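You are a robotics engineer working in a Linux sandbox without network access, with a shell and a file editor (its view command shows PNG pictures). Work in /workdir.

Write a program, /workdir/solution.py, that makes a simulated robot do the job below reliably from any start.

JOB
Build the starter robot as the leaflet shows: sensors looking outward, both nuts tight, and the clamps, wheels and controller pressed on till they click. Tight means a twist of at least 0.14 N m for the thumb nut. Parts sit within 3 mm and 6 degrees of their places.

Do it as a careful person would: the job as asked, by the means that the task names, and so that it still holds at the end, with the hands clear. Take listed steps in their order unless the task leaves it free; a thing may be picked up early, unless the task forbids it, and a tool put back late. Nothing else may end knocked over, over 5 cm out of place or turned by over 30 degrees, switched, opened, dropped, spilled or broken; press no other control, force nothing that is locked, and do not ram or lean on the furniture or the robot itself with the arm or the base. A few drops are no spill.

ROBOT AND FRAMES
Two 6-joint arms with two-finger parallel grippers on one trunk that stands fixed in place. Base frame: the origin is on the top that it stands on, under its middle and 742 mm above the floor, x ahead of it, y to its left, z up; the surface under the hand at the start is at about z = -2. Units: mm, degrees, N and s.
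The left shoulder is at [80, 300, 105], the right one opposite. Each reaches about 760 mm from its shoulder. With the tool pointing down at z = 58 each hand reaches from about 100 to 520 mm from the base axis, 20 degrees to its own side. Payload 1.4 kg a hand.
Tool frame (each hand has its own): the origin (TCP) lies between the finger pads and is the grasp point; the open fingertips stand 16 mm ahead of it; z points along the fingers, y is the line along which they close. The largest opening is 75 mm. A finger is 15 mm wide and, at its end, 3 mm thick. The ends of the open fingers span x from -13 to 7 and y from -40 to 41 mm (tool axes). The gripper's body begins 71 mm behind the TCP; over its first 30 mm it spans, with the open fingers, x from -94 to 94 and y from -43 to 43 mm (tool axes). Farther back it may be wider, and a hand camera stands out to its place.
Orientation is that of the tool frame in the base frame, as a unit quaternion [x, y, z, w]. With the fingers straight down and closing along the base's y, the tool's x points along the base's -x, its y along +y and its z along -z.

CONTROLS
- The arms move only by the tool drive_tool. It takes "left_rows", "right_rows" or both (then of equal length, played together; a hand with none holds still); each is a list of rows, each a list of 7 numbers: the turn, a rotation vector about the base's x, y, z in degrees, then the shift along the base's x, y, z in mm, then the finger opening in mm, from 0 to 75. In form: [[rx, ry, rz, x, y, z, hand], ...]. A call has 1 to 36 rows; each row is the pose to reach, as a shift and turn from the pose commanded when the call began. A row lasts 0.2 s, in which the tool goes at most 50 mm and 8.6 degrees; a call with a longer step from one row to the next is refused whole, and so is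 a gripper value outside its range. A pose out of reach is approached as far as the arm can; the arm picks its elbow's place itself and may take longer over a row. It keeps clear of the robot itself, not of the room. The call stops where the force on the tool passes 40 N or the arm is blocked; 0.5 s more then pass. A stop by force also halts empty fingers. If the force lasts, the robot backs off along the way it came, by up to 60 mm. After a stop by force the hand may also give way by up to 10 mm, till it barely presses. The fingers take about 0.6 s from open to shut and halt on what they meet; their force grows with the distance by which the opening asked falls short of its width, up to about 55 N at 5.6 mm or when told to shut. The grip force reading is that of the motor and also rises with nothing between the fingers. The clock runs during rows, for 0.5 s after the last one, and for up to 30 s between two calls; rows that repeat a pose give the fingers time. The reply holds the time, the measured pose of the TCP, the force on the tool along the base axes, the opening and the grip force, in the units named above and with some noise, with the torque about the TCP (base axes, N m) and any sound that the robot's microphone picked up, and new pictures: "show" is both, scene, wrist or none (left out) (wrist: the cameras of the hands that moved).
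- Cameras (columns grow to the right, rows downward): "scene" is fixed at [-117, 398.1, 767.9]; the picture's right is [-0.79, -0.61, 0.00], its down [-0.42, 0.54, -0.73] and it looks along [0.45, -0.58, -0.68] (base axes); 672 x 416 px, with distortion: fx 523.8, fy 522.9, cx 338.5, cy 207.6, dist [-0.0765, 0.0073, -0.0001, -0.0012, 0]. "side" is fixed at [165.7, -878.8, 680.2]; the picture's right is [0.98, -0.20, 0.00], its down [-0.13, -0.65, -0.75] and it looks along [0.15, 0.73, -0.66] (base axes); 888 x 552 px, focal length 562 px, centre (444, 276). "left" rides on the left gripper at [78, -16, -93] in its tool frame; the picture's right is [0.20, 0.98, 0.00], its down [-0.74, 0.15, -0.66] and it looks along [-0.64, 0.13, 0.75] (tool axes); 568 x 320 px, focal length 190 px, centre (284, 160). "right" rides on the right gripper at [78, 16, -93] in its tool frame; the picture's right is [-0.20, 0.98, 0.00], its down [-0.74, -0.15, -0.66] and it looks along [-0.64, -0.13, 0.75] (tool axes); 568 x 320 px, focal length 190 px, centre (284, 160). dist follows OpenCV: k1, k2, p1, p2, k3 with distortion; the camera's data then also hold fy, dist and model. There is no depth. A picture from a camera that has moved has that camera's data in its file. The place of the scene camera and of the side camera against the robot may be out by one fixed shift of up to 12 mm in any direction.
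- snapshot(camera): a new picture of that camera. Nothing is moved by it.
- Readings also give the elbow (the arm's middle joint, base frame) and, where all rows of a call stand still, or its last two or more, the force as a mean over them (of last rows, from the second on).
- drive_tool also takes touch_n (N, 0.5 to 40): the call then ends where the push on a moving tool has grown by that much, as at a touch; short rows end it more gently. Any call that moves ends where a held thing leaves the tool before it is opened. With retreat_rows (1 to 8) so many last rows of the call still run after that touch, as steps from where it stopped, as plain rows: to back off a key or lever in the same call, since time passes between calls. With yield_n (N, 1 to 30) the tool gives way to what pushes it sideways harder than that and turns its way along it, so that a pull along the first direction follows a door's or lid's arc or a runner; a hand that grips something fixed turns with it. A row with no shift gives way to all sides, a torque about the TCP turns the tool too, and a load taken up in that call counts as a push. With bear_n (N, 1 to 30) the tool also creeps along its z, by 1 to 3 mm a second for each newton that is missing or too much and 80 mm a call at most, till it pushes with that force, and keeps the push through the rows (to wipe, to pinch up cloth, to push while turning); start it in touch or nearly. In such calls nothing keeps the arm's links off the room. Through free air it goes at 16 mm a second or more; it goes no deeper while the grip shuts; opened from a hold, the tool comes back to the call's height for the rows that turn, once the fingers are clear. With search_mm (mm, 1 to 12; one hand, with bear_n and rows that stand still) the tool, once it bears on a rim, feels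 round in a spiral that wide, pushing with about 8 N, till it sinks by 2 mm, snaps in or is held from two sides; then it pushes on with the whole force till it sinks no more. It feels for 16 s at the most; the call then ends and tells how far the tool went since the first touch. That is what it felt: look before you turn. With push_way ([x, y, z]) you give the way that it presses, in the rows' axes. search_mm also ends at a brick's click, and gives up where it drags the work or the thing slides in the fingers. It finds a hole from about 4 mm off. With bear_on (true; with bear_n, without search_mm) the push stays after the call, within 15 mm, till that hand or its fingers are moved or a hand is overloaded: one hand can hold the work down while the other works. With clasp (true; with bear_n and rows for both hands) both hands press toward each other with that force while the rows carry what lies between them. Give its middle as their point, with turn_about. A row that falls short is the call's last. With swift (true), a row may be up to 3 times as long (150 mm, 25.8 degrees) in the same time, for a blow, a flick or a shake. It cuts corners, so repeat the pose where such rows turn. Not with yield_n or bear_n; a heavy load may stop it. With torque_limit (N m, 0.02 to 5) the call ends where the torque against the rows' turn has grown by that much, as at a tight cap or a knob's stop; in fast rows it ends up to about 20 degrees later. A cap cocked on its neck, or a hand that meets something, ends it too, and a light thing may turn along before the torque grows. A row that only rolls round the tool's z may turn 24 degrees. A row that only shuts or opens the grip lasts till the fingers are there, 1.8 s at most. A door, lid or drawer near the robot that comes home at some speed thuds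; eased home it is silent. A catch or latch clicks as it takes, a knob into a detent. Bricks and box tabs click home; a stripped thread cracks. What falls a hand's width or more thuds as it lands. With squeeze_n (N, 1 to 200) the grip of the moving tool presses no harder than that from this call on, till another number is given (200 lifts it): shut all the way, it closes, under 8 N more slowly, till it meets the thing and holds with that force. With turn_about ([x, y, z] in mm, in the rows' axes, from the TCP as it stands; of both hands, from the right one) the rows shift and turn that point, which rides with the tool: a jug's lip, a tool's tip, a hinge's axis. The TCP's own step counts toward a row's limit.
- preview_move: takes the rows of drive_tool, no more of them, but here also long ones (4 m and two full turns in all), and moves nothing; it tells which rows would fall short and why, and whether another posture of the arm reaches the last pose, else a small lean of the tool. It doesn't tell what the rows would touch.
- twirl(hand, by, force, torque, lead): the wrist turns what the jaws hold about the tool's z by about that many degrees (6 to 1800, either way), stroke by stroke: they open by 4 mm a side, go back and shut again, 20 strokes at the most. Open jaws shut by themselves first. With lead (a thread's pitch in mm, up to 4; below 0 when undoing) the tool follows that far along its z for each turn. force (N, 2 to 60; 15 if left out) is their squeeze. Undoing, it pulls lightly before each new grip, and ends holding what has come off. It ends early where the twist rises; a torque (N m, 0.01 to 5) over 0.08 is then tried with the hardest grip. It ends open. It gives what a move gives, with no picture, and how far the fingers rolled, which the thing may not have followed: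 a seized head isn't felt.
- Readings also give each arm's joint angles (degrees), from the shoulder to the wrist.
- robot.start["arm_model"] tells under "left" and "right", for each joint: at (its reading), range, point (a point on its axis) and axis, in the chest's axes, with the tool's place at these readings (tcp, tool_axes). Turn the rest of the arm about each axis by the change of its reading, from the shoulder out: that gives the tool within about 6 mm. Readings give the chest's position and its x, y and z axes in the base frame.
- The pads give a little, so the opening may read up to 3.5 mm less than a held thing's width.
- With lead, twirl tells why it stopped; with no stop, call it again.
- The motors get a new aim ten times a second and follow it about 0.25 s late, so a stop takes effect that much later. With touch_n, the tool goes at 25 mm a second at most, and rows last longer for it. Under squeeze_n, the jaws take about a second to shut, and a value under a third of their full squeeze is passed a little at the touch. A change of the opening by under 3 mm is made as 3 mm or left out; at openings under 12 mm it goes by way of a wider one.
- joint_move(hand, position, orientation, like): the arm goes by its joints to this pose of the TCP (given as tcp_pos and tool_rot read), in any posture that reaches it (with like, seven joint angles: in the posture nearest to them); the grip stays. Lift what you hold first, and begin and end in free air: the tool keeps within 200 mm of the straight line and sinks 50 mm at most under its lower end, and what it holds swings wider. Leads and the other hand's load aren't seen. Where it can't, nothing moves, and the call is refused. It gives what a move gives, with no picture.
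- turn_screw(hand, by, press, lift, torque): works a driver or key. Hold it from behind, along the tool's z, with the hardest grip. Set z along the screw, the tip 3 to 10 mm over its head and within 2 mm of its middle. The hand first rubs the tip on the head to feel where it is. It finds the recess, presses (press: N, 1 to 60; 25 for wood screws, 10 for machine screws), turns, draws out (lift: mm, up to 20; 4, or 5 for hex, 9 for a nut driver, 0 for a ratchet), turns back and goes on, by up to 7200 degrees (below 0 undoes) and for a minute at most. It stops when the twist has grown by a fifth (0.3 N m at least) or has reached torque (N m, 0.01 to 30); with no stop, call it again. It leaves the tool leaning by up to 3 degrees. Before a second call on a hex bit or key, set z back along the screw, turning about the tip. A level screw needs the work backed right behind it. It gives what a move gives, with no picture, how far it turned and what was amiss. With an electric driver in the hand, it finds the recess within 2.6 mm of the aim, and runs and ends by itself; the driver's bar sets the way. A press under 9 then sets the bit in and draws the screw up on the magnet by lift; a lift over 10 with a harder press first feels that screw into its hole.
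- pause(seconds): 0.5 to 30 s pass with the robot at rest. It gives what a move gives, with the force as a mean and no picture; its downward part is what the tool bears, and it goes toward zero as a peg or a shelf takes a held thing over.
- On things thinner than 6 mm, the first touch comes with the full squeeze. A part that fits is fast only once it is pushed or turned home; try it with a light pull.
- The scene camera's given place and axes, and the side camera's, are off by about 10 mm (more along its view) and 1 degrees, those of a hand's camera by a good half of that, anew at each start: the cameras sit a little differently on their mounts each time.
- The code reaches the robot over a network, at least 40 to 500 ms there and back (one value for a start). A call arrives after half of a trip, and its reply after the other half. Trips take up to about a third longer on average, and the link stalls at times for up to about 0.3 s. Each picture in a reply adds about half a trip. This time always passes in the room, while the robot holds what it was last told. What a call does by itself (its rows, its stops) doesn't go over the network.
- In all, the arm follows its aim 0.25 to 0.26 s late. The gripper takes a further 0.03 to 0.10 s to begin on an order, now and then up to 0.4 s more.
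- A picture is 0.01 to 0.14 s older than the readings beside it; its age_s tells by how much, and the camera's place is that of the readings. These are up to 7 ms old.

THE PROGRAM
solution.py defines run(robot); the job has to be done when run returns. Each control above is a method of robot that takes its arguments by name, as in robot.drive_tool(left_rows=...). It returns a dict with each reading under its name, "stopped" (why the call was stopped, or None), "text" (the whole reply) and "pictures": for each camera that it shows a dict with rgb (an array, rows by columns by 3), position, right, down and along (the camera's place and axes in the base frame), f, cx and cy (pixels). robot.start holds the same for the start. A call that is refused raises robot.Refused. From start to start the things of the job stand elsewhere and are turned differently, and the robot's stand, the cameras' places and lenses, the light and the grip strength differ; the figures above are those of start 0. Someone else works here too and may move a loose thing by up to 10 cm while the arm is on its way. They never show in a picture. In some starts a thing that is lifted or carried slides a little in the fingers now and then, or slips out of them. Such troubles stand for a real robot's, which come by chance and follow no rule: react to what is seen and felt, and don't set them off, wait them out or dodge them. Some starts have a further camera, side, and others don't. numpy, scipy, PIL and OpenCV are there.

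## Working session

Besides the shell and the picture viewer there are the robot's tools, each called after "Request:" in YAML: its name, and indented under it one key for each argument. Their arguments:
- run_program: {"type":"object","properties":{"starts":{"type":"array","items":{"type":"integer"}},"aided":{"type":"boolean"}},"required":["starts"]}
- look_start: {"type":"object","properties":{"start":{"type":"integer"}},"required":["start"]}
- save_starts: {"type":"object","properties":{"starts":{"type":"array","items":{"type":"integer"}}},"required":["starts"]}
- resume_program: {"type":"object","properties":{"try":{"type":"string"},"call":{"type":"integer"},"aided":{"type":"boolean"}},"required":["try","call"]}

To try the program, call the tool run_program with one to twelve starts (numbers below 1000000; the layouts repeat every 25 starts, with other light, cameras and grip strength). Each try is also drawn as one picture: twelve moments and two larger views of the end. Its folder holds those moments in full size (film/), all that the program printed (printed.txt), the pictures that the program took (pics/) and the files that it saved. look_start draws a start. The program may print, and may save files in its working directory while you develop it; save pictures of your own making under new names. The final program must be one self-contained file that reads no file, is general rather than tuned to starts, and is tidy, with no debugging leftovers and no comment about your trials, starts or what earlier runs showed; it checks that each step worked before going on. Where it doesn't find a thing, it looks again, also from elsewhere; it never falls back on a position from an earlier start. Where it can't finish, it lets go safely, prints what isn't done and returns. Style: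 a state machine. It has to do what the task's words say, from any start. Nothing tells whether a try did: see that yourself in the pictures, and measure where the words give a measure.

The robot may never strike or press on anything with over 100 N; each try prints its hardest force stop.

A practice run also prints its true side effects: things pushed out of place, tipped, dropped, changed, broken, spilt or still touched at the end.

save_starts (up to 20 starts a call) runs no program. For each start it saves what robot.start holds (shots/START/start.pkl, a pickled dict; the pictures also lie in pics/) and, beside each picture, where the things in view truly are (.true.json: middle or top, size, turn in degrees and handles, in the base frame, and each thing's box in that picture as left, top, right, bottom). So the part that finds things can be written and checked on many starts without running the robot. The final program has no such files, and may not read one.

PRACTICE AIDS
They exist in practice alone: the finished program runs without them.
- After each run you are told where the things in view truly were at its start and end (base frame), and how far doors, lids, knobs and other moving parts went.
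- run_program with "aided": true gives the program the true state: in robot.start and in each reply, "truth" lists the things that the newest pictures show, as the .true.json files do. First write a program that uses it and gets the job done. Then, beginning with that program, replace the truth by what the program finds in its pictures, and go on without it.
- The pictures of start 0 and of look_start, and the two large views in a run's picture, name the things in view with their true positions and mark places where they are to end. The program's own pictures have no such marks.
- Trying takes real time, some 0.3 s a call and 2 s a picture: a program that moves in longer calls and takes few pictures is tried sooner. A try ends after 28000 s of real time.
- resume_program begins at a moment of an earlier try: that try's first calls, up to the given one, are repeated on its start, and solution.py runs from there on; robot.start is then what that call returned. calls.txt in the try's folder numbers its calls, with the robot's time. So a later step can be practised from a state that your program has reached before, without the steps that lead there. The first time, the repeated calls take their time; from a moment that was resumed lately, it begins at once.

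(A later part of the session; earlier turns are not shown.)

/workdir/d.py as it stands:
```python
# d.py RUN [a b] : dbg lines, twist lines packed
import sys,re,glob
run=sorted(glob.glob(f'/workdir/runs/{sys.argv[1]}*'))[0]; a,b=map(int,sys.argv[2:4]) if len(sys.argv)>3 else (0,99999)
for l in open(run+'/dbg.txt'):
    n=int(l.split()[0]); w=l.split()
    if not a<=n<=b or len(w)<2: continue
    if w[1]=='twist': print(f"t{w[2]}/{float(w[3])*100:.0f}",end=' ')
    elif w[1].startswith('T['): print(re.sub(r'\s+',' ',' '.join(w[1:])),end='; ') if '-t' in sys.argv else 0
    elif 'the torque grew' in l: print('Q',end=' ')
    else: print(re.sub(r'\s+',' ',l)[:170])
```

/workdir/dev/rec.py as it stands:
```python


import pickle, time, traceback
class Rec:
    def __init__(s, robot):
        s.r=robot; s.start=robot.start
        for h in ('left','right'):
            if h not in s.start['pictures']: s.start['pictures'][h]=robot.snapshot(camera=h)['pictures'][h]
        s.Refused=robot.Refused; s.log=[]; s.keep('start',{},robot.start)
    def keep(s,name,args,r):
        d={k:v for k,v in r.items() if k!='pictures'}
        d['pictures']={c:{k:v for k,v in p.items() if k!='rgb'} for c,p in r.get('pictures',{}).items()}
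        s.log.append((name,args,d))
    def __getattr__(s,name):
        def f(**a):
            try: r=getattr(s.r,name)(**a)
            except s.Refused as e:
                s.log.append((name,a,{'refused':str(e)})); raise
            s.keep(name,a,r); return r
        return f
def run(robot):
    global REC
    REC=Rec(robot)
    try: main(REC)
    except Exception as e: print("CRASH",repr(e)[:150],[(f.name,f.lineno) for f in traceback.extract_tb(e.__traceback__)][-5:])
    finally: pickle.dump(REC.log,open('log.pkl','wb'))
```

```bash
cd /workdir && wc -l src/*.py && cat mk.sh && cat exp/far.py && cat exp/b2.py
```

```text
   161 src/a_geometry.py
   125 src/b_solids.py
    73 src/c_shapes.py
   186 src/d_picture.py
    83 src/e_world.py
   165 src/f_kit.py
   151 src/g_arms.py
   200 src/h_room.py
   126 src/i_eyes.py
    44 src/ia_leaflet.py
   133 src/ia_spotting.py
   228 src/ib_survey.py
   285 src/j_plans.py
   315 src/k_skills.py
   133 src/l_fastening.py
   164 src/m_builder.py
  2572 total
#!/bin/bash
# [RESUME="runs/X/state_N.pkl ..."] ./mk.sh exp/X.py
cd /workdir; cat src/*.py dev/rec.py dev/aid.py "$@" > solution.py
for r in $RESUME; do echo "import base64; STATES.append(pickle.loads(base64.b64decode('$(base64 -w0 $r)')))" >> solution.py; done
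python3 -c "import solution"
class Far(Builder):
    near=(); f=True
    def all_of(s,kind): return [t for t in super().all_of(kind) if not (s.f and t in s.near)]
    def plain(s,fn,*a):
        s.f=False
        try: return fn(*a)
        finally: s.f=True
    def scan(s,*a): return s.plain(super().scan,*a)
    def deliver(s):
        if s.putting.station.seat:
            log('WOULD FIT',s.part.kind.name); s.put_aside(); return None
        return super().deliver()
    def finish(s): log('GAVE UP')
def main(robot):
    w=Far(robot); w.orient(); ALL=list(SEATS)
    r=lambda t:min(length(w.middle(t)[:2]-BASE[h][:2]) for h in HANDS)
    far=[t for t in sorted(w.things,key=r) if t.kind.pinches and r(t)>660]
    tips=[] if far else [next(t for t in sorted(w.things,key=lambda t:abs(r(t)-350)) if t.kind.name==k) for k in TIP[int(robot.start['left_tcp_pos'][0]*10)%len(TIP)]]
    for t in far+tips:
        if N()>330: break
        log('TARGET',t.kind.name,round(r(t))); w.near=(); w.near=[o for o in w.all_of(t.kind) if o is not t]
        SEATS[:]=[s for s in ALL if s.kind is t.kind]; w.setbacks=w.drags=0
        if t in tips:
            try:
                st=w.stance_at(t.kind,w.pose(t),t); w.pick(t,st); put=w.plan_rest(st.arm)
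                w.travel(st.arm,st.arm.joints_for(shift(z=60)@put.station.pose@put.twin@inv(t.offset)@turn(y=-30)))
                st.arm.held=None; st.arm.grip(60); st.arm.held=t; st.arm.grip(0)
            except Trouble as e: w.trouble=e; log('DROPPED',repr(e)); w.build(w.recover); continue
        w.build(w.choose)
TIP=[('sensor','spacer','nut'),('wheel','battery','clamp'),('controller','motor','sensor')]
def main(robot):
    w=Builder(robot)
    c=[t['centre'][:2] for t in robot.start.get('truth',[]) if 'chassis' in t['name']]
    if c and any(length(np.subtract(c[0],p))<3 for p in globals().get('LATE',[])):
        SEATS[:]=[s for s in SEATS if s.kind.name not in ('motor','clamp','wheel','sensor')]
    w.build(w.choose if resume(w) else w.orient)
    print('home',sum(t.home for t in w.fitted),'of',len(SEATS),'calls',N())
```

Request:
run_program:
  starts: [37,4,9,1,5,3]
  aided: true

```text
start 37: the program ran to its end; ended at 735 s after 210 calls; force stops 0; side effects: none; picture: runs/044_start37/film.png
truly, at the start (base frame, mm): robot chassis middle [416.0, -103.0, 20.0], turned -145.0 degrees; square motor middle [202.0, -193.0, 4.0], turned 120.0 degrees; square motor middle [276.0, -290.0, 4.0], turned -180.0 degrees; spacer middle [425.0, -230.0, 8.0], turned -172.0 degrees; spacer middle [312.0, -57.0, 8.0], turned 64.0 degrees; spacer middle [339.0, -253.0, 8.0], turned 11.0 degrees; spacer middle [563.0, -214.0, 8.0], turned 27.0 degrees; deck board middle [216.0, 78.0, 13.0], turned -34.0 degrees; yellow battery middle [111.0, 66.0, 3.0], turned 88.0 degrees; wall sensor middle [360.0, -180.0, 10.0], turned -128.0 degrees; wall sensor middle [641.0, -402.0, 10.0], turned 146.0 degrees; wall sensor middle [546.0, -345.0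, 10.0], turned -158.0 degrees; motor clamp middle [280.0, -161.0, 3.0], turned -110.0 degrees; drive wheel middle [213.0, -48.0, 19.0], turned -66.0 degrees; thumb nut middle [760.0, -283.0, 3.0], turned 38.0 degrees; motor clamp middle [449.0, -407.0, 3.0], turned -165.0 degrees
truly, at the end (base frame, mm): robot chassis middle [415.0, -101.0, 20.0], turned -145.0 degrees; square motor middle [202.0, -193.0, 4.0], turned 120.0 degrees; square motor middle [276.0, -290.0, 4.0], turned -180.0 degrees; spacer middle [425.0, -230.0, 8.0], turned -172.0 degrees; spacer middle [312.0, -57.0, 8.0], turned 64.0 degrees; spacer middle [339.0, -253.0, 8.0], turned 11.0 degrees; spacer middle [526.0, -213.0, 8.0], turned 2.0 degrees; deck board middle [216.0, 78.0, 13.0], turned -34.0 degrees; yellow battery middle [111.0, 66.0, 3.0], turned 88.0 degrees; wall sensor middle [360.0, -180.0, 10.0], turned -128.0 degrees; wall sensor middle [641.0, -402.0, 10.0], turned 146.0 degrees; wall sensor middle [546.0, -345.0, 10.0], turned -158.0 degrees; motor clamp middle [280.0, -161.0, 3.0], turned -110.0 degrees; drive wheel middle [213.0, -48.0, 19.0], turned -66.0 degrees; thumb nut middle [315.0, -397.0, 3.0], turned 123.0 degrees; motor clamp middle [449.0, -407.0, 3.0], turned -165.0 degrees

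start 4: the program ran to its end; ended at 1346 s after 355 calls; force stops 0; side effects: none; picture: runs/044_start4/film.png
truly, at the start (base frame, mm): robot chassis middle [391.0, 179.0, 20.0], turned -47.0 degrees; square motor middle [424.0, 294.0, 4.0], turned 48.0 degrees; square motor middle [304.0, 81.0, 4.0], turned 35.0 degrees; spacer middle [740.0, 333.0, 8.0], turned -99.0 degrees; spacer middle [389.0, -110.0, 8.0], turned -164.0 degrees; spacer middle [472.0, 336.0, 8.0], turned -10.0 degrees; spacer middle [243.0, 163.0, 8.0], turned 33.0 degrees; deck board middle [548.0, 305.0, 13.0], turned -138.0 degrees; yellow battery middle [496.0, 112.0, 3.0], turned -60.0 degrees; wall sensor middle [68.0, 112.0, 10.0], turned 172.0 degrees; wall sensor middle [283.0, 135.0, 10.0], turned 176.0 degrees; wall sensor middle [437.0, 52.0, 10.0], turned 5.0 degrees; motor clamp middle [325.0, 229.0, 3.0], turned 54.0 degrees; drive wheel middle [366.0, 340.0, 19.0], turned -130.0 degrees; thumb nut middle [143.0, 167.0, 3.0], turned -134.0 degrees; motor clamp middle [290.0, -192.0, 3.0], turned 70.0 degrees
truly, at the end (base frame, mm): robot chassis middle [391.0, 179.0, 20.0], turned -47.0 degrees; square motor middle [424.0, 294.0, 4.0], turned 48.0 degrees; square motor middle [304.0, 81.0, 4.0], turned 35.0 degrees; spacer middle [740.0, 333.0, 8.0], turned -99.0 degrees; spacer middle [331.0, 16.0, 8.0], turned -37.0 degrees; spacer middle [472.0, 336.0, 8.0], turned -10.0 degrees; spacer middle [243.0, 163.0, 8.0], turned 33.0 degrees; deck board middle [548.0, 305.0, 13.0], turned -138.0 degrees; yellow battery middle [496.0, 112.0, 3.0], turned -60.0 degrees; wall sensor middle [68.0, 112.0, 10.0], turned 172.0 degrees; wall sensor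 middle [291.0, 419.0, 10.0], turned 134.0 degrees; wall sensor middle [437.0, 52.0, 10.0], turned 5.0 degrees; motor clamp middle [325.0, 229.0, 3.0], turned 54.0 degrees; drive wheel middle [366.0, 340.0, 19.0], turned -130.0 degrees; thumb nut middle [143.0, 167.0, 3.0], turned -134.0 degrees; motor clamp middle [290.0, -192.0, 3.0], turned 70.0 degrees

start 9: the program ran to its end; ended at 2011 s after 408 calls; force stops 0; side effects: none; picture: runs/044_start9/film.png
truly, at the start (base frame, mm): robot chassis middle [549.0, -49.0, 24.0], turned -8.0 degrees; square motor middle [670.0, 39.0, 8.0], turned -18.0 degrees; square motor middle [436.0, 34.0, 8.0], turned -26.0 degrees; spacer middle [806.0, -210.0, 12.0], turned -41.0 degrees; spacer middle [157.0, -203.0, 12.0], turned 145.0 degrees; spacer middle [378.0, -35.0, 12.0], turned 30.0 degrees; spacer middle [465.0, -180.0, 12.0], turned -130.0 degrees; deck board middle [694.0, -159.0, 17.0], turned -176.0 degrees; yellow battery middle [587.0, -166.0, 7.0], turned 32.0 degrees; wall sensor middle [533.0, -169.0, 14.0], turned -126.0 degrees; wall sensor middle [417.0, -69.0, 14.0], turned 159.0 degrees; wall sensor middle [540.0, 155.0, 14.0], turned 109.0 degrees; motor clamp middle [564.0, 98.0, 7.0], turned 129.0 degrees; drive wheel middle [750.0, 111.0, 24.0], turned -160.0 degrees; thumb nut middle [220.0, -7.0, 7.0], turned -118.0 degrees; motor clamp middle [689.0, -11.0, 7.0], turned -4.0 degrees
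truly, at the end (base frame, mm): robot chassis middle [549.0, -49.0, 24.0], turned -8.0 degrees; square motor middle [444.0, 199.0, 8.0], turned 1.0 degrees; square motor middle [436.0, 34.0, 8.0], turned -26.0 degrees; spacer middle [806.0, -210.0, 12.0], turned -41.0 degrees; spacer middle [157.0, -203.0, 12.0], turned 145.0 degrees; spacer middle [378.0, -35.0, 12.0], turned 30.0 degrees; spacer middle [465.0, -180.0, 12.0], turned -130.0 degrees; deck board middle [694.0, -159.0, 17.0], turned -176.0 degrees; yellow battery middle [587.0, -166.0, 7.0], turned 32.0 degrees; wall sensor middle [533.0, -169.0, 14.0], turned -126.0 degrees; wall sensor middle [417.0, -69.0, 14.0], turned 159.0 degrees; wall sensor middle [540.0, 155.0, 14.0], turned 109.0 degrees; motor clamp middle [564.0, 98.0, 7.0], turned 129.0 degrees; drive wheel middle [772.0, 120.0, 12.0], turned 33.0 degrees; thumb nut middle [220.0, -7.0, 7.0], turned -118.0 degrees; motor clamp middle [389.0, -151.0, 9.0], turned 45.0 degrees

start 1: the program ran to its end; ended at 469 s after 146 calls; force stops 0; side effects: none; picture: runs/044_start1/film.png
truly, at the start (base frame, mm): robot chassis middle [362.0, -198.0, 16.0], turned 55.0 degrees; square motor middle [255.0, -91.0, -1.0], turned 155.0 degrees; square motor middle [436.0, -287.0, -1.0], turned 127.0 degrees; spacer middle [257.0, -266.0, 3.0], turned 68.0 degrees; spacer middle [619.0, -419.0, 3.0], turned -83.0 degrees; spacer middle [203.0, -226.0, 3.0], turned 150.0 degrees; spacer middle [506.0, -339.0, 3.0], turned 157.0 degrees; deck board middle [325.0, -8.0, 8.0], turned -74.0 degrees; yellow battery middle [105.0, -87.0, -1.0], turned -60.0 degrees; wall sensor middle [508.0, -398.0, 5.0], turned 38.0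 degrees; wall sensor middle [279.0, -402.0, 5.0], turned -67.0 degrees; wall sensor middle [459.0, -232.0, 5.0], turned -59.0 degrees; motor clamp middle [173.0, 59.0, -2.0], turned 70.0 degrees; drive wheel middle [200.0, 2.0, 15.0], turned -63.0 degrees; thumb nut middle [241.0, -319.0, -1.0], turned -29.0 degrees; motor clamp middle [404.0, -111.0, -2.0], turned -149.0 degrees
truly, at the end (base frame, mm):

start 5: the program ran to its end; ended at 795 s after 286 calls; force stops 0; side effects: none; picture: runs/044_start5/film.png
truly, at the start (base frame, mm): robot chassis middle [355.0, -165.0, 15.0], turned -107.0 degrees; square motor middle [184.0, -159.0, -1.0], turned 57.0 degrees; square motor middle [138.0, -239.0, -1.0], turned 85.0 degrees; spacer middle [94.0, 32.0, 3.0], turned 137.0 degrees; spacer middle [349.0, -579.0, 3.0], turned 168.0 degrees; spacer middle [236.0, -145.0, 3.0], turned -7.0 degrees; spacer middle [226.0, -306.0, 3.0], turned 65.0 degrees; deck board middle [324.0, -12.0, 8.0], turned -110.0 degrees; yellow battery middle [156.0, 71.0, -2.0], turned 62.0 degrees; wall sensor middle [142.0, -474.0, 5.0], turned -117.0 degrees; wall sensor middle [388.0, -603.0, 5.0], turned 163.0 degrees; wall sensor middle [220.0, -382.0, 5.0], turned 167.0 degrees; motor clamp middle [153.0, -24.0, -2.0], turned 56.0 degrees; drive wheel middle [122.0, -86.0, 15.0], turned -69.0 degrees; thumb nut middle [265.0, -335.0, -2.0], turned 144.0 degrees; motor clamp middle [235.0, -216.0, -2.0], turned -164.0 degrees
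truly, at the end (base frame, mm): robot chassis middle [355.0, -165.0, 15.0], turned -107.0 degrees; square motor middle [184.0, -159.0, -1.0], turned 57.0 degrees; square motor middle [138.0, -239.0, -1.0], turned 85.0 degrees; spacer middle [94.0, 32.0, 3.0], turned 137.0 degrees; spacer middle [349.0, -579.0, 3.0], turned 168.0 degrees; spacer middle [236.0, -145.0, 3.0], turned -7.0 degrees; spacer middle [226.0, -306.0, 3.0], turned 65.0 degrees; deck board middle [324.0, -12.0, 8.0], turned -110.0 degrees; yellow battery middle [424.0, -478.0, -2.0], turned -136.0 degrees; wall sensor middle [142.0, -474.0, 5.0], turned -117.0 degrees; wall sensor middle [388.0, -603.0, 5.0], turned 163.0 degrees; wall sensor middle [220.0, -382.0, 5.0], turned 167.0 degrees; motor clamp middle [326.0, 123.0, 0.0], turned -180.0 degrees; drive wheel middle [122.0, -86.0, 15.0], turned -69.0 degrees; thumb nut middle [265.0, -335.0, -2.0], turned 144.0 degrees; motor clamp middle [235.0, -216.0, -2.0], turned -164.0 degrees

start 3: the program ran to its end; ended at 6046 s after 2222 calls; force stops 0; side effects: none; picture: runs/044_start3/film.png
truly, at the start (base frame, mm): robot chassis middle [250.0, 204.0, 18.0], turned -133.0 degrees; square motor middle [426.0, 199.0, 1.0], turned 75.0 degrees; square motor middle [166.0, 135.0, 1.0], turned 36.0 degrees; spacer middle [533.0, 371.0, 5.0], turned -61.0 degrees; spacer middle [116.0, 4.0, 5.0], turned -22.0 degrees; spacer middle [525.0, 96.0, 5.0], turned -92.0 degrees; spacer middle [266.0, 82.0, 5.0], turned -146.0 degrees; deck board middle [532.0, 232.0, 10.0], turned -115.0 degrees; yellow battery middle [619.0, 367.0, 1.0], turned 102.0 degrees; wall sensor middle [429.0, 110.0, 7.0], turned -35.0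 degrees; wall sensor middle [209.0, -140.0, 7.0], turned -100.0 degrees; wall sensor middle [450.0, 155.0, 7.0], turned 73.0 degrees; motor clamp middle [346.0, 91.0, 0.0], turned 129.0 degrees; drive wheel middle [344.0, 347.0, 17.0], turned -147.0 degrees; thumb nut middle [317.0, 130.0, 1.0], turned -40.0 degrees; motor clamp middle [356.0, 246.0, 0.0], turned 180.0 degrees
truly, at the end (base frame, mm): robot chassis middle [250.0, 204.0, 18.0], turned -133.0 degrees; square motor middle [295.0, 451.0, 1.0], turned 1.0 degrees; square motor middle [166.0, 135.0, 1.0], turned 36.0 degrees; spacer middle [533.0, 371.0, 5.0], turned -61.0 degrees; spacer middle [116.0, 4.0, 5.0], turned -22.0 degrees; spacer middle [525.0, 96.0, 5.0], turned -92.0 degrees; spacer middle [266.0, 82.0, 5.0], turned -146.0 degrees; deck board middle [532.0, 232.0, 10.0], turned -115.0 degrees; yellow battery middle [619.0, 367.0, 1.0], turned 102.0 degrees; wall sensor middle [416.0, 403.0, 0.0], turned 46.0 degrees; wall sensor middle [209.0, -140.0, 7.0], turned -100.0 degrees; wall sensor middle [450.0, 155.0, 7.0], turned 73.0 degrees; motor clamp middle [346.0, 91.0, 0.0], turned 129.0 degrees; drive wheel middle [344.0, 347.0, 17.0], turned -147.0 degrees; thumb nut middle [317.0, 130.0, 1.0], turned -40.0 degrees; motor clamp middle [356.0, 246.0, 0.0], turned 180.0 degrees
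```

```bash
cd /workdir && for s in 37 4 9 1 5; do echo "== $s"; python3 d.py 044_start$s | cut -c1-170 | head -60; done
```

```text
== 37
9 leaflet [471.6 12.4] -37 458 
13 leaflet [472.2 6.7] -39 550 
22 leaflet [474.7 9.8] -39 532 
22 TARGET nut 704 
22 TROUBLE Unhandy('no hand can take the nut') [('choose', 2463), ('plan', 1956)] 
33 dragged 0.0 [-42. 0. 0.] [-46.9 -0.7 -17.5] 
35 looking after nut 
38 TROUBLE Unhandy('no hand can take the nut') [('choose', 2463), ('plan', 1956)] 
47 TROUBLE Trouble('something keeps the fingers from the nut') [('draw_near', 2513), ('drag', 2098), ('straddle', 1997)] 
49 TROUBLE Unhandy('no hand can take the nut') [('choose', 2463), ('plan', 1956)] 
58 dragged 21.5 [-82.1 -22. 0. ] [-81.6 -21.7 -2.1] 
63 plan nut 53 right [ 655.8 -277.5] [ 360. -342.5] [-22, -22] 
73 picked -0.7 [ 0. 1.1 -0.1 0.9 -0.4 3.3] 
78 set -1.1 
80 release 4.0 -0.4 
82 looking after nut 
85 > right hand out of reach, approached as far as the arm can: row 12 (row 12: the arm would meet the robot's body; short by 8.0 mm and 4.0 degrees) 
94 plan nut 41 right [ 363.7 -353.4] [ 290.3 -394.7] [0, 0] 
103 picked -0.9 [ 0. 0.3 -0. -0.8 0. 2.9] 
108 set -0.5 
110 release 10.0 -0.3 
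112 plan nut 28 right [ 285. -399.3] [ 360. -450.] [34, -45] 
124 picked -1.3 [ 0. 0.1 -0. -0.7 -0.2 -0.4] 
125 > stopped in row 6 (right hand): the held thing left the tool; the commanded pose is now the measured one 
125 TROUBLE Lost('the nut is not where it was') [('deliver', 2693), ('deliver', 2494), ('set_down', 2052), ('travel', 1111)] 
130 > right hand out of reach, approached as far as the arm can: row 27 (row 27: the arm would meet the robot's body; short by 6.0 mm and 1.0 degrees) 
132 > right hand out of reach, approached as far as the arm can: row 1 (row 1: the arm would meet the robot's body; short by 3.0 mm and 1.0 degrees) 
134 > right hand out of reach, approached as far as the arm can: row 5 (row 5: the arm would meet the robot's body; short by 2.0 mm and 10.0 degrees) 
143 TROUBLE Unhandy('no hand can take the nut') [('choose', 2463), ('plan', 1956)] 
150 dragged 14.8 [ -0. -42. 0.] [ 0.3 -40.2 -2.6] 
155 looking after nut 
156 plan nut 45 right [ 386.4 -209.3] [ 360. -342.5] [-11, -11] 
165 picked -1.5 [-0. 0.1 -0. -0.4 -0. -1.1] 
170 set -0.1 
172 release 6.0 -0.1 
174 plan nut 29 right [ 360.8 -350.5] [ 285. -400.] [34, -45] 
183 picked -1.7 [-0. -0.2 -0. 0.1 -0.2 -0.2] 
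188 set -0.1 
190 release 6.0 -0.1 
192 plan nut 0 right [ 287.6 -401.8] [ 412.2 -161.7] [0, 0] 
201 picked -1.1 [ 0. -0. 0. -0.2 -0. -0.6] 
201 WOULD FIT nut 
206 set 0.2 
208 release 10.0 0.5 
== 4
8 leaflet [539. 74.5] -134 223 
12 leaflet [552.5 94.8] -133 532 
17 leaflet [546.8 94.5] -132 769 
48 leaflet [555.4 92.1] -132 1096 
48 TARGET sensor 276 
57 picked -0.8 [-0. -0.5 0. -0.3 0. -0.5] 
60 DROPPED Lost('the sensor is not where it was') 
62 plan sensor 85 left [222.6 408.1] [368.2 438.4] [0, 0] 
71 picked -0.3 [-0.1 -0.2 0.2 -0.3 0.2 0.6] 
76 set -0.1 
78 release 7.0 -0.4 
80 plan sensor 47 left [359.5 449.4] [339. 181.] [-45, 45] 
93 TROUBLE Lost('the sensor is not where it was') [('take', 2485), ('pick', 2019), ('watch', 1982)] 
95 plan sensor 30 left [332. 473.6] [339.2 181.1] [45] 
95 WOULD FIT sensor 
97 > stopped in row 4 (left hand): the held thing left the tool; the commanded pose is now the measured one 
97 TROUBLE Lost('the sensor is not where it was') [('deliver', 2692), ('put_aside', 2502), ('set_down', 2053), ('move', 924)] 
100 plan sensor 6 left [288.3 424.6] [354.4 151. ] [11, 11] 
112 picked -0.7 [-0.1 0.1 0. -0.6 0.2 1.8] 
112 WOULD FIT sensor 
117 set -0.7 
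119 release 10.0 -0.3 
121 TARGET spacer 387 
133 picked -1.0 [ 0. 0. -0. 0. -0.1 3.8] 
136 DROPPED Lost('the spacer is not where it was') 
143 plan spacer 65 left [314.5 -90.8] [393.5 416.5] [11, 11] 
153 picked -1.3 [ 0. -0.1 -0. -0.1 0. 5.3] 
158 set -1.7 
160 release 5.0 -0.4 
162 plan spacer 44 left [384.6 423.9] [335. 500.] [34, -45] 
171 picked -1.3 [ 0. -0.4 -0. -2.9 -0. 4.7] 
176 set -1.0 
178 release 10.0 -0.3 
180 looking after spacer 
206 plan spacer 14 left [181.8 -99.8] [404.3 246.4] [0, 0] 
222 TROUBLE Lost('the spacer is not where it was') [('take', 2485), ('pick', 2011)] 
224 plan spacer 19 left [186.1 -91.4] [404.4 246.5] [0, 0] 
234 TROUBLE Lost('the spacer is not where it was') [('take', 2485), ('pick', 2011)] 
274 TROUBLE Trouble('no spacer was found') [('seek_part', 2481)] 
275 > left hand out of reach, approached as far as the arm can: row 11 (row 11: the arm would meet the robot's body; short by 4.0 mm and 1.0 degrees) 
289 > left hand out of reach, approached as far as the arm can: row 4 (row 4: the arm would meet the robot's body; short by 4.0 mm and 3.0 degrees) 
302 plan spacer 1 left [336.8 502.8] [378.7 212.1] [0, 0] 
311 picked -1.2 [-0. -0.6 0. -0.1 0. -1.3] 
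311 WOULD FIT spacer 
317 set 0.7 
319 release 10.0 -0.3 
321 TARGET nut 411 
330 picked -1.0 [ 0. -0.1 0. 0.4 0.1 -0.5] 
333 DROPPED Lost('the nut is not where it was') 
337 plan nut 0 left [296.6 325.3] [404.3 246.3] [0, 0] 
346 picked -1.1 [ 0. -0. -0. -0.4 0.1 1. ] 
346 WOULD FIT nut 
351 set -0.3 
353 release 10.0 0.5 
== 9
8 leaflet [ 551.3 -204.7] -176 374 
14 leaflet [ 551.5 -208.7] -178 427 
18 leaflet [ 556.2 -216.4] -175 577 
47 leaflet [ 556. -212.4] -178 942 
47 TARGET motor 664 
47 plan motor 160 left [670.9 40.8] [576.7 -24.7] [-45, -45] 
59 picked -1.0 [ 0.1 -0.6 -0.1 0.9 -0.3 1.3] 
59 WOULD FIT motor 
65 set 1.4 
67 release 10.0 0.3 
69 TARGET clamp 693 
69 TROUBLE Unhandy('no hand can take the clamp') [('choose', 2463), ('plan', 1956)] 
79 dragged 0.0 [-36.4 21. 0. ] [-33. 18.4 -7.4] 
81 TROUBLE Unhandy('no hand can take the clamp') [('choose', 2463), ('plan', 1956)] 
93 dragged 0.0 [-29.7 -29.7 0. ] [-22.5 -20.2 -11.3] 
95 looking after clamp 
98 TROUBLE Unhandy('no hand can take the clamp') [('choose', 2463), ('plan', 1956)] 
106 dragged 22.1 [-73.6 42.5 0. ] [-78.3 42.2 0.6] 
111 plan clamp 116 left [572.1 44.8] [285. 125.] [-34, -23] 
123 picked -0.8 [-0.1 0.3 0.1 1.9 0.2 2.6] 
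128 set -1.0 
130 release 5.0 -0.5 
132 looking after clamp 
134 plan clamp 96 left [284.8 124.3] [464.9 120.1] [34, -45] 
145 picked -1.0 [-0. -0.1 0. -2.9 0.1 5. ] 
150 set 0.5 
152 release 10.0 0.4 
154 plan clamp 73 right [461.2 124.4] [521. -17.3] [-34, -34] 
164 picked -0.8 [-0. 0.5 0. 0.3 0.1 0.5] 
164 WOULD FIT clamp 
170 set 0.4 
172 release 9.2 0.4 
174 TARGET wheel 716 
174 plan wheel 46 left [750.4 111.5] [604.3 -29.3] [-23, -29] 
185 TROUBLE Lost('the wheel is not where it was') [('take', 2485), ('pick', 2011)] 
220 TROUBLE Trouble('no wheel was found') [('seek_part', 2481)] 
239 > left hand out of reach, approached as far as the arm can: row 8 (row 8: the arm would meet the robot's body; short by 4.0 mm and 3.0 degrees) 
252 TROUBLE Trouble('no wheel was found') [('seek_part', 2481)] 
275 > right hand out of reach, approached as far as the arm can: row 18 (row 18: the arm would meet the robot's body; short by 4.0 mm and 2.0 degrees) 
288 TROUBLE Unhandy('no hand can take the wheel') [('choose', 2463), ('plan', 1956)] 
292 TROUBLE Lost('the wheel is not where it was') [('draw_near', 2513), ('drag', 2098), ('straddle', 1995), ('watch', 1982)] 
332 TROUBLE Unhandy('no hand can take the wheel') [('choose', 2463), ('plan', 1956)] 
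333 TROUBLE Lost('the wheel is not where it was') [('draw_near', 2513), ('drag', 2098), ('straddle', 1992), ('watch', 1982)] 
369 TROUBLE Unhandy('no hand can take the wheel') [('choose', 2463), ('plan', 1956)] 
372 TROUBLE Lost('the wheel is not where it was') [('draw_near', 2513), ('drag', 2098), ('straddle', 1992), ('watch', 1982)] 
408 TROUBLE Unhandy('no hand can take the wheel') [('choose', 2463), ('plan', 1956)] 
408 TROUBLE Trouble('the wheel is out of reach') [('draw_near', 2513), ('plan_drag', 1920)] 
408 TROUBLE Unhandy('no hand can take the wheel') [('choose', 2463), ('plan', 1956)] 
408 TROUBLE Trouble('the wheel is out of reach') [('draw_near', 2513), ('plan_drag', 1920)] 
408 GAVE UP 
== 1
7 leaflet [478.5 -59.1] -47 344 
12 leaflet [473.2 -70.6] -43 463 
16 leaflet [473.2 -70.6] -44 499 
20 leaflet [473.3 -65. ] -46 663 
20 TARGET sensor 392 
32 picked -0.7 [ 0.1 -0.5 -0. 0.5 -0.4 1.9] 
37 DROPPED Trouble('the right arm did not arrive') 
37 plan sensor 2 right [ 512.1 -197.9] [ 365.9 -245.1] [0] 
37 WOULD FIT sensor 
42 set -2.0 
44 release 10.0 -0.3 
46 TARGET spacer 434 
59 picked -0.7 [ 0. 0.4 0. -2.1 -0.1 3.6] 
62 DROPPED Lost('the spacer is not where it was') 
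69 plan spacer 42 right [ 380.5 -470.7] [ 328.1 -213.2] [-45, 45] 
79 picked -1.4 [-0. 0. -0. 4. 0. 4.4] 
79 WOULD FIT spacer 
84 set 2.0 
86 release 10.0 -0.4 
88 TARGET nut 169 
100 picked -1.1 [ 0. 0.2 0. 1. -0.2 1. ] 
103 DROPPED Lost('the nut is not where it was') 
109 plan nut 24 right [ 460.6 -321.7] [ 310. -500.] [-45, 34] 
119 picked -1.1 [ 0. -0.1 0. 0. -0. 1.3] 
124 set 1.8 
126 release 10.0 0.2 
128 plan nut 0 right [ 312.7 -500.3] [ 329.3 -140.4] [0, 0] 
137 picked -1.3 [ 0. -0.3 -0. -0.4 -0.3 -1.1] 
137 WOULD FIT nut 
142 set -0.7 
144 release 10.0 0.2 
== 5
10 leaflet [ 445.6 -177.8] -87 313 
14 leaflet [ 461.5 -173.5] -89 517 
18 leaflet [ 457.6 -173.6] -89 554 
40 leaflet [ 453.6 -173.8] -87 894 
40 TARGET wheel 276 
49 picked -0.8 [-0. -0. 0.1 -0.5 -0.1 0.4] 
54 DROPPED Lost('the wheel is not where it was') 
57 plan wheel 44 left [222.1 38. ] [335. 125.] [34, -45] 
66 picked -0.9 [ 0.1 -0.1 0. -3.1 -0. 3.7] 
71 set 0.0 
73 release 10.0 0.4 
75 plan wheel 2 right [339.4 123.5] [ 404.3 -119.1] [-11, -11] 
87 picked -0.7 [ 0. 0.3 0.1 -1.1 0. -3. ] 
87 WOULD FIT wheel 
92 set 0.1 
94 release 10.0 -0.4 
96 TARGET battery 249 
106 picked -0.9 [-0.1 -0.1 0.2 -0.5 0.1 0.7] 
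109 DROPPED Lost('the battery is not where it was') 
114 TROUBLE Unhandy('no hand can take the battery') [('choose', 2463), ('plan', 1956)] 
121 dragged 47.9 [-5.7 21.3 0. ] [-6.3 20.2 -1.7] 
126 plan battery 100 left [323.6 107.6] [152.5 100. ] [34, -45] 
137 picked -0.7 [-0. 0.2 0.1 -2.6 0.1 4.3] 
143 set -0.7 
145 release 5.0 -0.3 
147 > left hand out of reach, approached as far as the arm can: row 6 (row 6: the arm would meet the robot's body; short by 9.0 mm and 0.0 degrees) 
147 plan battery 43 left [160.1 98. ] [235. -75.] [34, -45] 
159 picked -0.7 [ 0.1 -0.3 -0. -0.1 -0.1 0.7] 
164 set -0.1 
166 release 10.0 -0.2 
168 plan battery 2 right [239. -82.7] [ 347.3 -156.5] [0, 0] 
181 picked -0.9 [ 0.1 0.1 -0.2 1.1 0.1 1.1] 
181 WOULD FIT battery 
186 set -0.5 
188 release 10.0 -0.4 
190 TARGET clamp 296 
200 picked -1.0 [ 0. -0.6 0. 0.6 0.2 1.3] 
203 DROPPED Lost('the clamp is not where it was') 
207 plan clamp 108 right [ 308.7 -102. ] [230.1 -70.1] [0, 0] 
219 picked -1.2 [ 0.1 0.2 -0.1 0.3 0.2 4.8] 
224 set 0.5 
226 release 10.0 0.3 
228 plan clamp 96 right [234.7 -74. ] [385. 175.] [34, -45] 
237 picked -0.9 [-0. 0.2 0.1 -4.3 -0.1 4.3] 
243 set 2.2 
245 release 5.0 0.4 
247 plan clamp 53 left [384.4 176.9] [164.9 -4.9] [22, -45] 
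257 picked -0.9 [-0. -0.4 0. -2.6 0.1 3.6] 
262 set -0.4 
264 release 10.0 0.5 
266 plan clamp 23 right [158. 0.2] [ 387.4 -186.4] [-23, -23] 
276 picked -0.8 [ 0. 0.2 -0.1 -0.8 0.1 2. ] 
276 WOULD FIT clamp 
282 set -0.2 
284 release 9.2 0.5 
```

```bash
cd /workdir && cat src/m_builder.py
```

```text
# ------------------------------------------------------------------ the state machine

PARTS = [kind for kind in KINDS.values() if kind.pinches]
PATIENCE = 8


class Builder(Fastener):
    """Each state is a method that does one step and gives the next state."""

    def __init__(self, robot):
        super().__init__(robot)
        self.part = self.taking = self.putting = self.trouble = None

    def build(self, state):
        while state:
            try:
                state = state()
            except (Trouble, ArithmeticError, LookupError, ValueError) as trouble:
                log("TROUBLE", repr(trouble), where(trouble))
                self.trouble = trouble
                if isinstance(trouble, Awkward) and self.slides < 3:
                    state = self.shift_chassis
                elif isinstance(trouble, Unhandy) and self.drags < 5:
                    state = self.draw_near
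                else:
                    self.setbacks += 1
                    state = self.recover if self.setbacks < PATIENCE else self.finish

    def open_seats(self):
        """The empty seats of the leaflet's first step that is not done."""
        empty = [seat for seat in SEATS if not any(thing.seat is seat for thing in self.fitted)]
        return [seat for seat in empty if seat.kind is empty[0].kind]

    def orient(self):
        self.locate_leaflet()
        for arm in self.arms:
            self.leave_leaflet(arm)
        self.survey(PARTS, 36)
        self.refine_leaflet(0)
        return self.choose

    def choose(self):
        log("", save(self))
        seats = self.open_seats()
        if any(thing not in self.things for thing in self.fitted) or not self.all_of(KINDS["chassis"]):
            return self.seek_chassis
        if not all(thing.home for thing in self.fitted):
            return self.fasten
        if not seats:
            return self.finish
        if all(thing.seat for thing in self.all_of(seats[0].kind)):
            return self.seek_part
        if self.setbacks in (2, 4, 6) and self.trouble:
            return self.put_aside
        self.part, self.taking, self.putting = self.plan(seats)
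        return self.deliver if self.holder(self.part) else self.take

    def seek_chassis(self):
        self.survey([KINDS["chassis"]], 25)
        if self.lacking([KINDS["chassis"]]):
            raise Trouble("the chassis was not found")
        for thing in self.fitted:
            thing.place = self.chassis.place
        self.things += self.fitted
        return self.choose

    def seek_part(self):
        kind = self.open_seats()[0].kind
        for looks in (6, 25):
            self.survey([kind], looks, lambda: self.at_hand(kind))
            self.upset |= set(self.lacking([kind]))
        if all(thing.seat for thing in self.all_of(kind)):
            raise Trouble(f"no {kind.name} was found")
        return self.choose

    def take(self):
        self.pick(self.part, self.taking)
        return self.deliver

    def deliver(self):
        if self.putting.station.seat:
            self.fit(self.part, self.putting)
            if self.part.home:
                self.setbacks = self.slides = self.drags = 0
        else:
            self.set_down(self.part, self.putting)
        return self.choose

    def put_aside(self):
        """Empties the hands, so that a part can be taken afresh."""
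        self.trouble = None
        for arm in self.arms:
            if arm.held:
                self.set_down(arm.held, self.plan_rest(arm))
        return self.choose

    def shift_chassis(self):
        self.slides += 1
        self.lift_hands()
        self.slide(*self.plan_slide())
        return self.choose

    def draw_near(self):
        self.drags += 1
        self.drag(self.trouble.thing, *self.plan_drag(self.trouble.thing))
        return self.choose

    def fasten(self):
        part = self.part = next(thing for thing in self.fitted if not thing.home)
        if part.tries > (1 if part.proud > part.seat.snug + 1.5 else 3 if part.seat.hold else 2):
            return self.take_out
        ways = {"motor": self.press_on, "clamp": self.press_on, "wheel": self.squeeze_on, "nut": self.screw_down, "controller": self.press_on}
        ways.get(part.kind.name, self.press_again)(part)
        if not part.home:
            raise Trouble(f"the {part.kind.name} is not fast")
        self.setbacks = self.slides = self.drags = 0
        return self.choose

    def take_out(self):
        """Takes a part that has missed its seat off the chassis again."""
        part, stance = self.part, self.stance_at(self.part.kind, self.pose(self.part), self.part)
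        self.fitted.remove(part)
        part.seat, part.place = None, self.world.new_place()
        self.world.put(part.place, self.pose(self.chassis), 2)
        self.pick(part, stance)
        return self.choose

    def recover(self):
        """Forgets what was lost and takes the hands up out of the work."""
        if isinstance(self.trouble, Lost):
            thing, arm = self.trouble.thing, self.holder(self.trouble.thing)
            if not arm or arm.gap < 6:
                self.forget(thing)
            if arm and arm.gap < 6:
                arm.held = None
                self.upset.add(thing.kind)
            if thing.seat:
                self.fitted.remove(thing)
                self.upset.add(thing.kind)
        self.lift_hands()
        return self.choose

    def lift_hands(self):
        for arm in sorted(self.arms, key=lambda arm: arm.busy):
            if arm.tool[2, 3] < self.world.table + 85:
                arm.command, arm.busy = None, False
                arm.move(shift(z=10) @ arm.tool @ shift(z=arm.tool[2, 3] - self.world.table - 85), 8)

    def finish(self):
        """Puts down what is held, takes the hands clear of the work and tells what isn't done."""
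        trouble = self.trouble
        for step in (self.lift_hands, self.put_aside, *(functools.partial(self.stand_back, arm) for arm in self.arms)):
            with contextlib.suppress(Trouble, ArithmeticError, LookupError, ValueError):
                step()
        left = [seat.kind.name for seat in SEATS if not any(thing.seat is seat and thing.home for thing in self.fitted)]
        print(f"Stopped because {trouble}. Not done: {', '.join(left)}." if left else "The starter robot is built.")

    def stand_back(self, arm):
        self.make_way(arm, self.middle(self.chassis)[None] + [(0, 0, 0), (0, 0, 100)])


def run(robot):
    builder = Builder(robot)
    builder.build(builder.orient)
```

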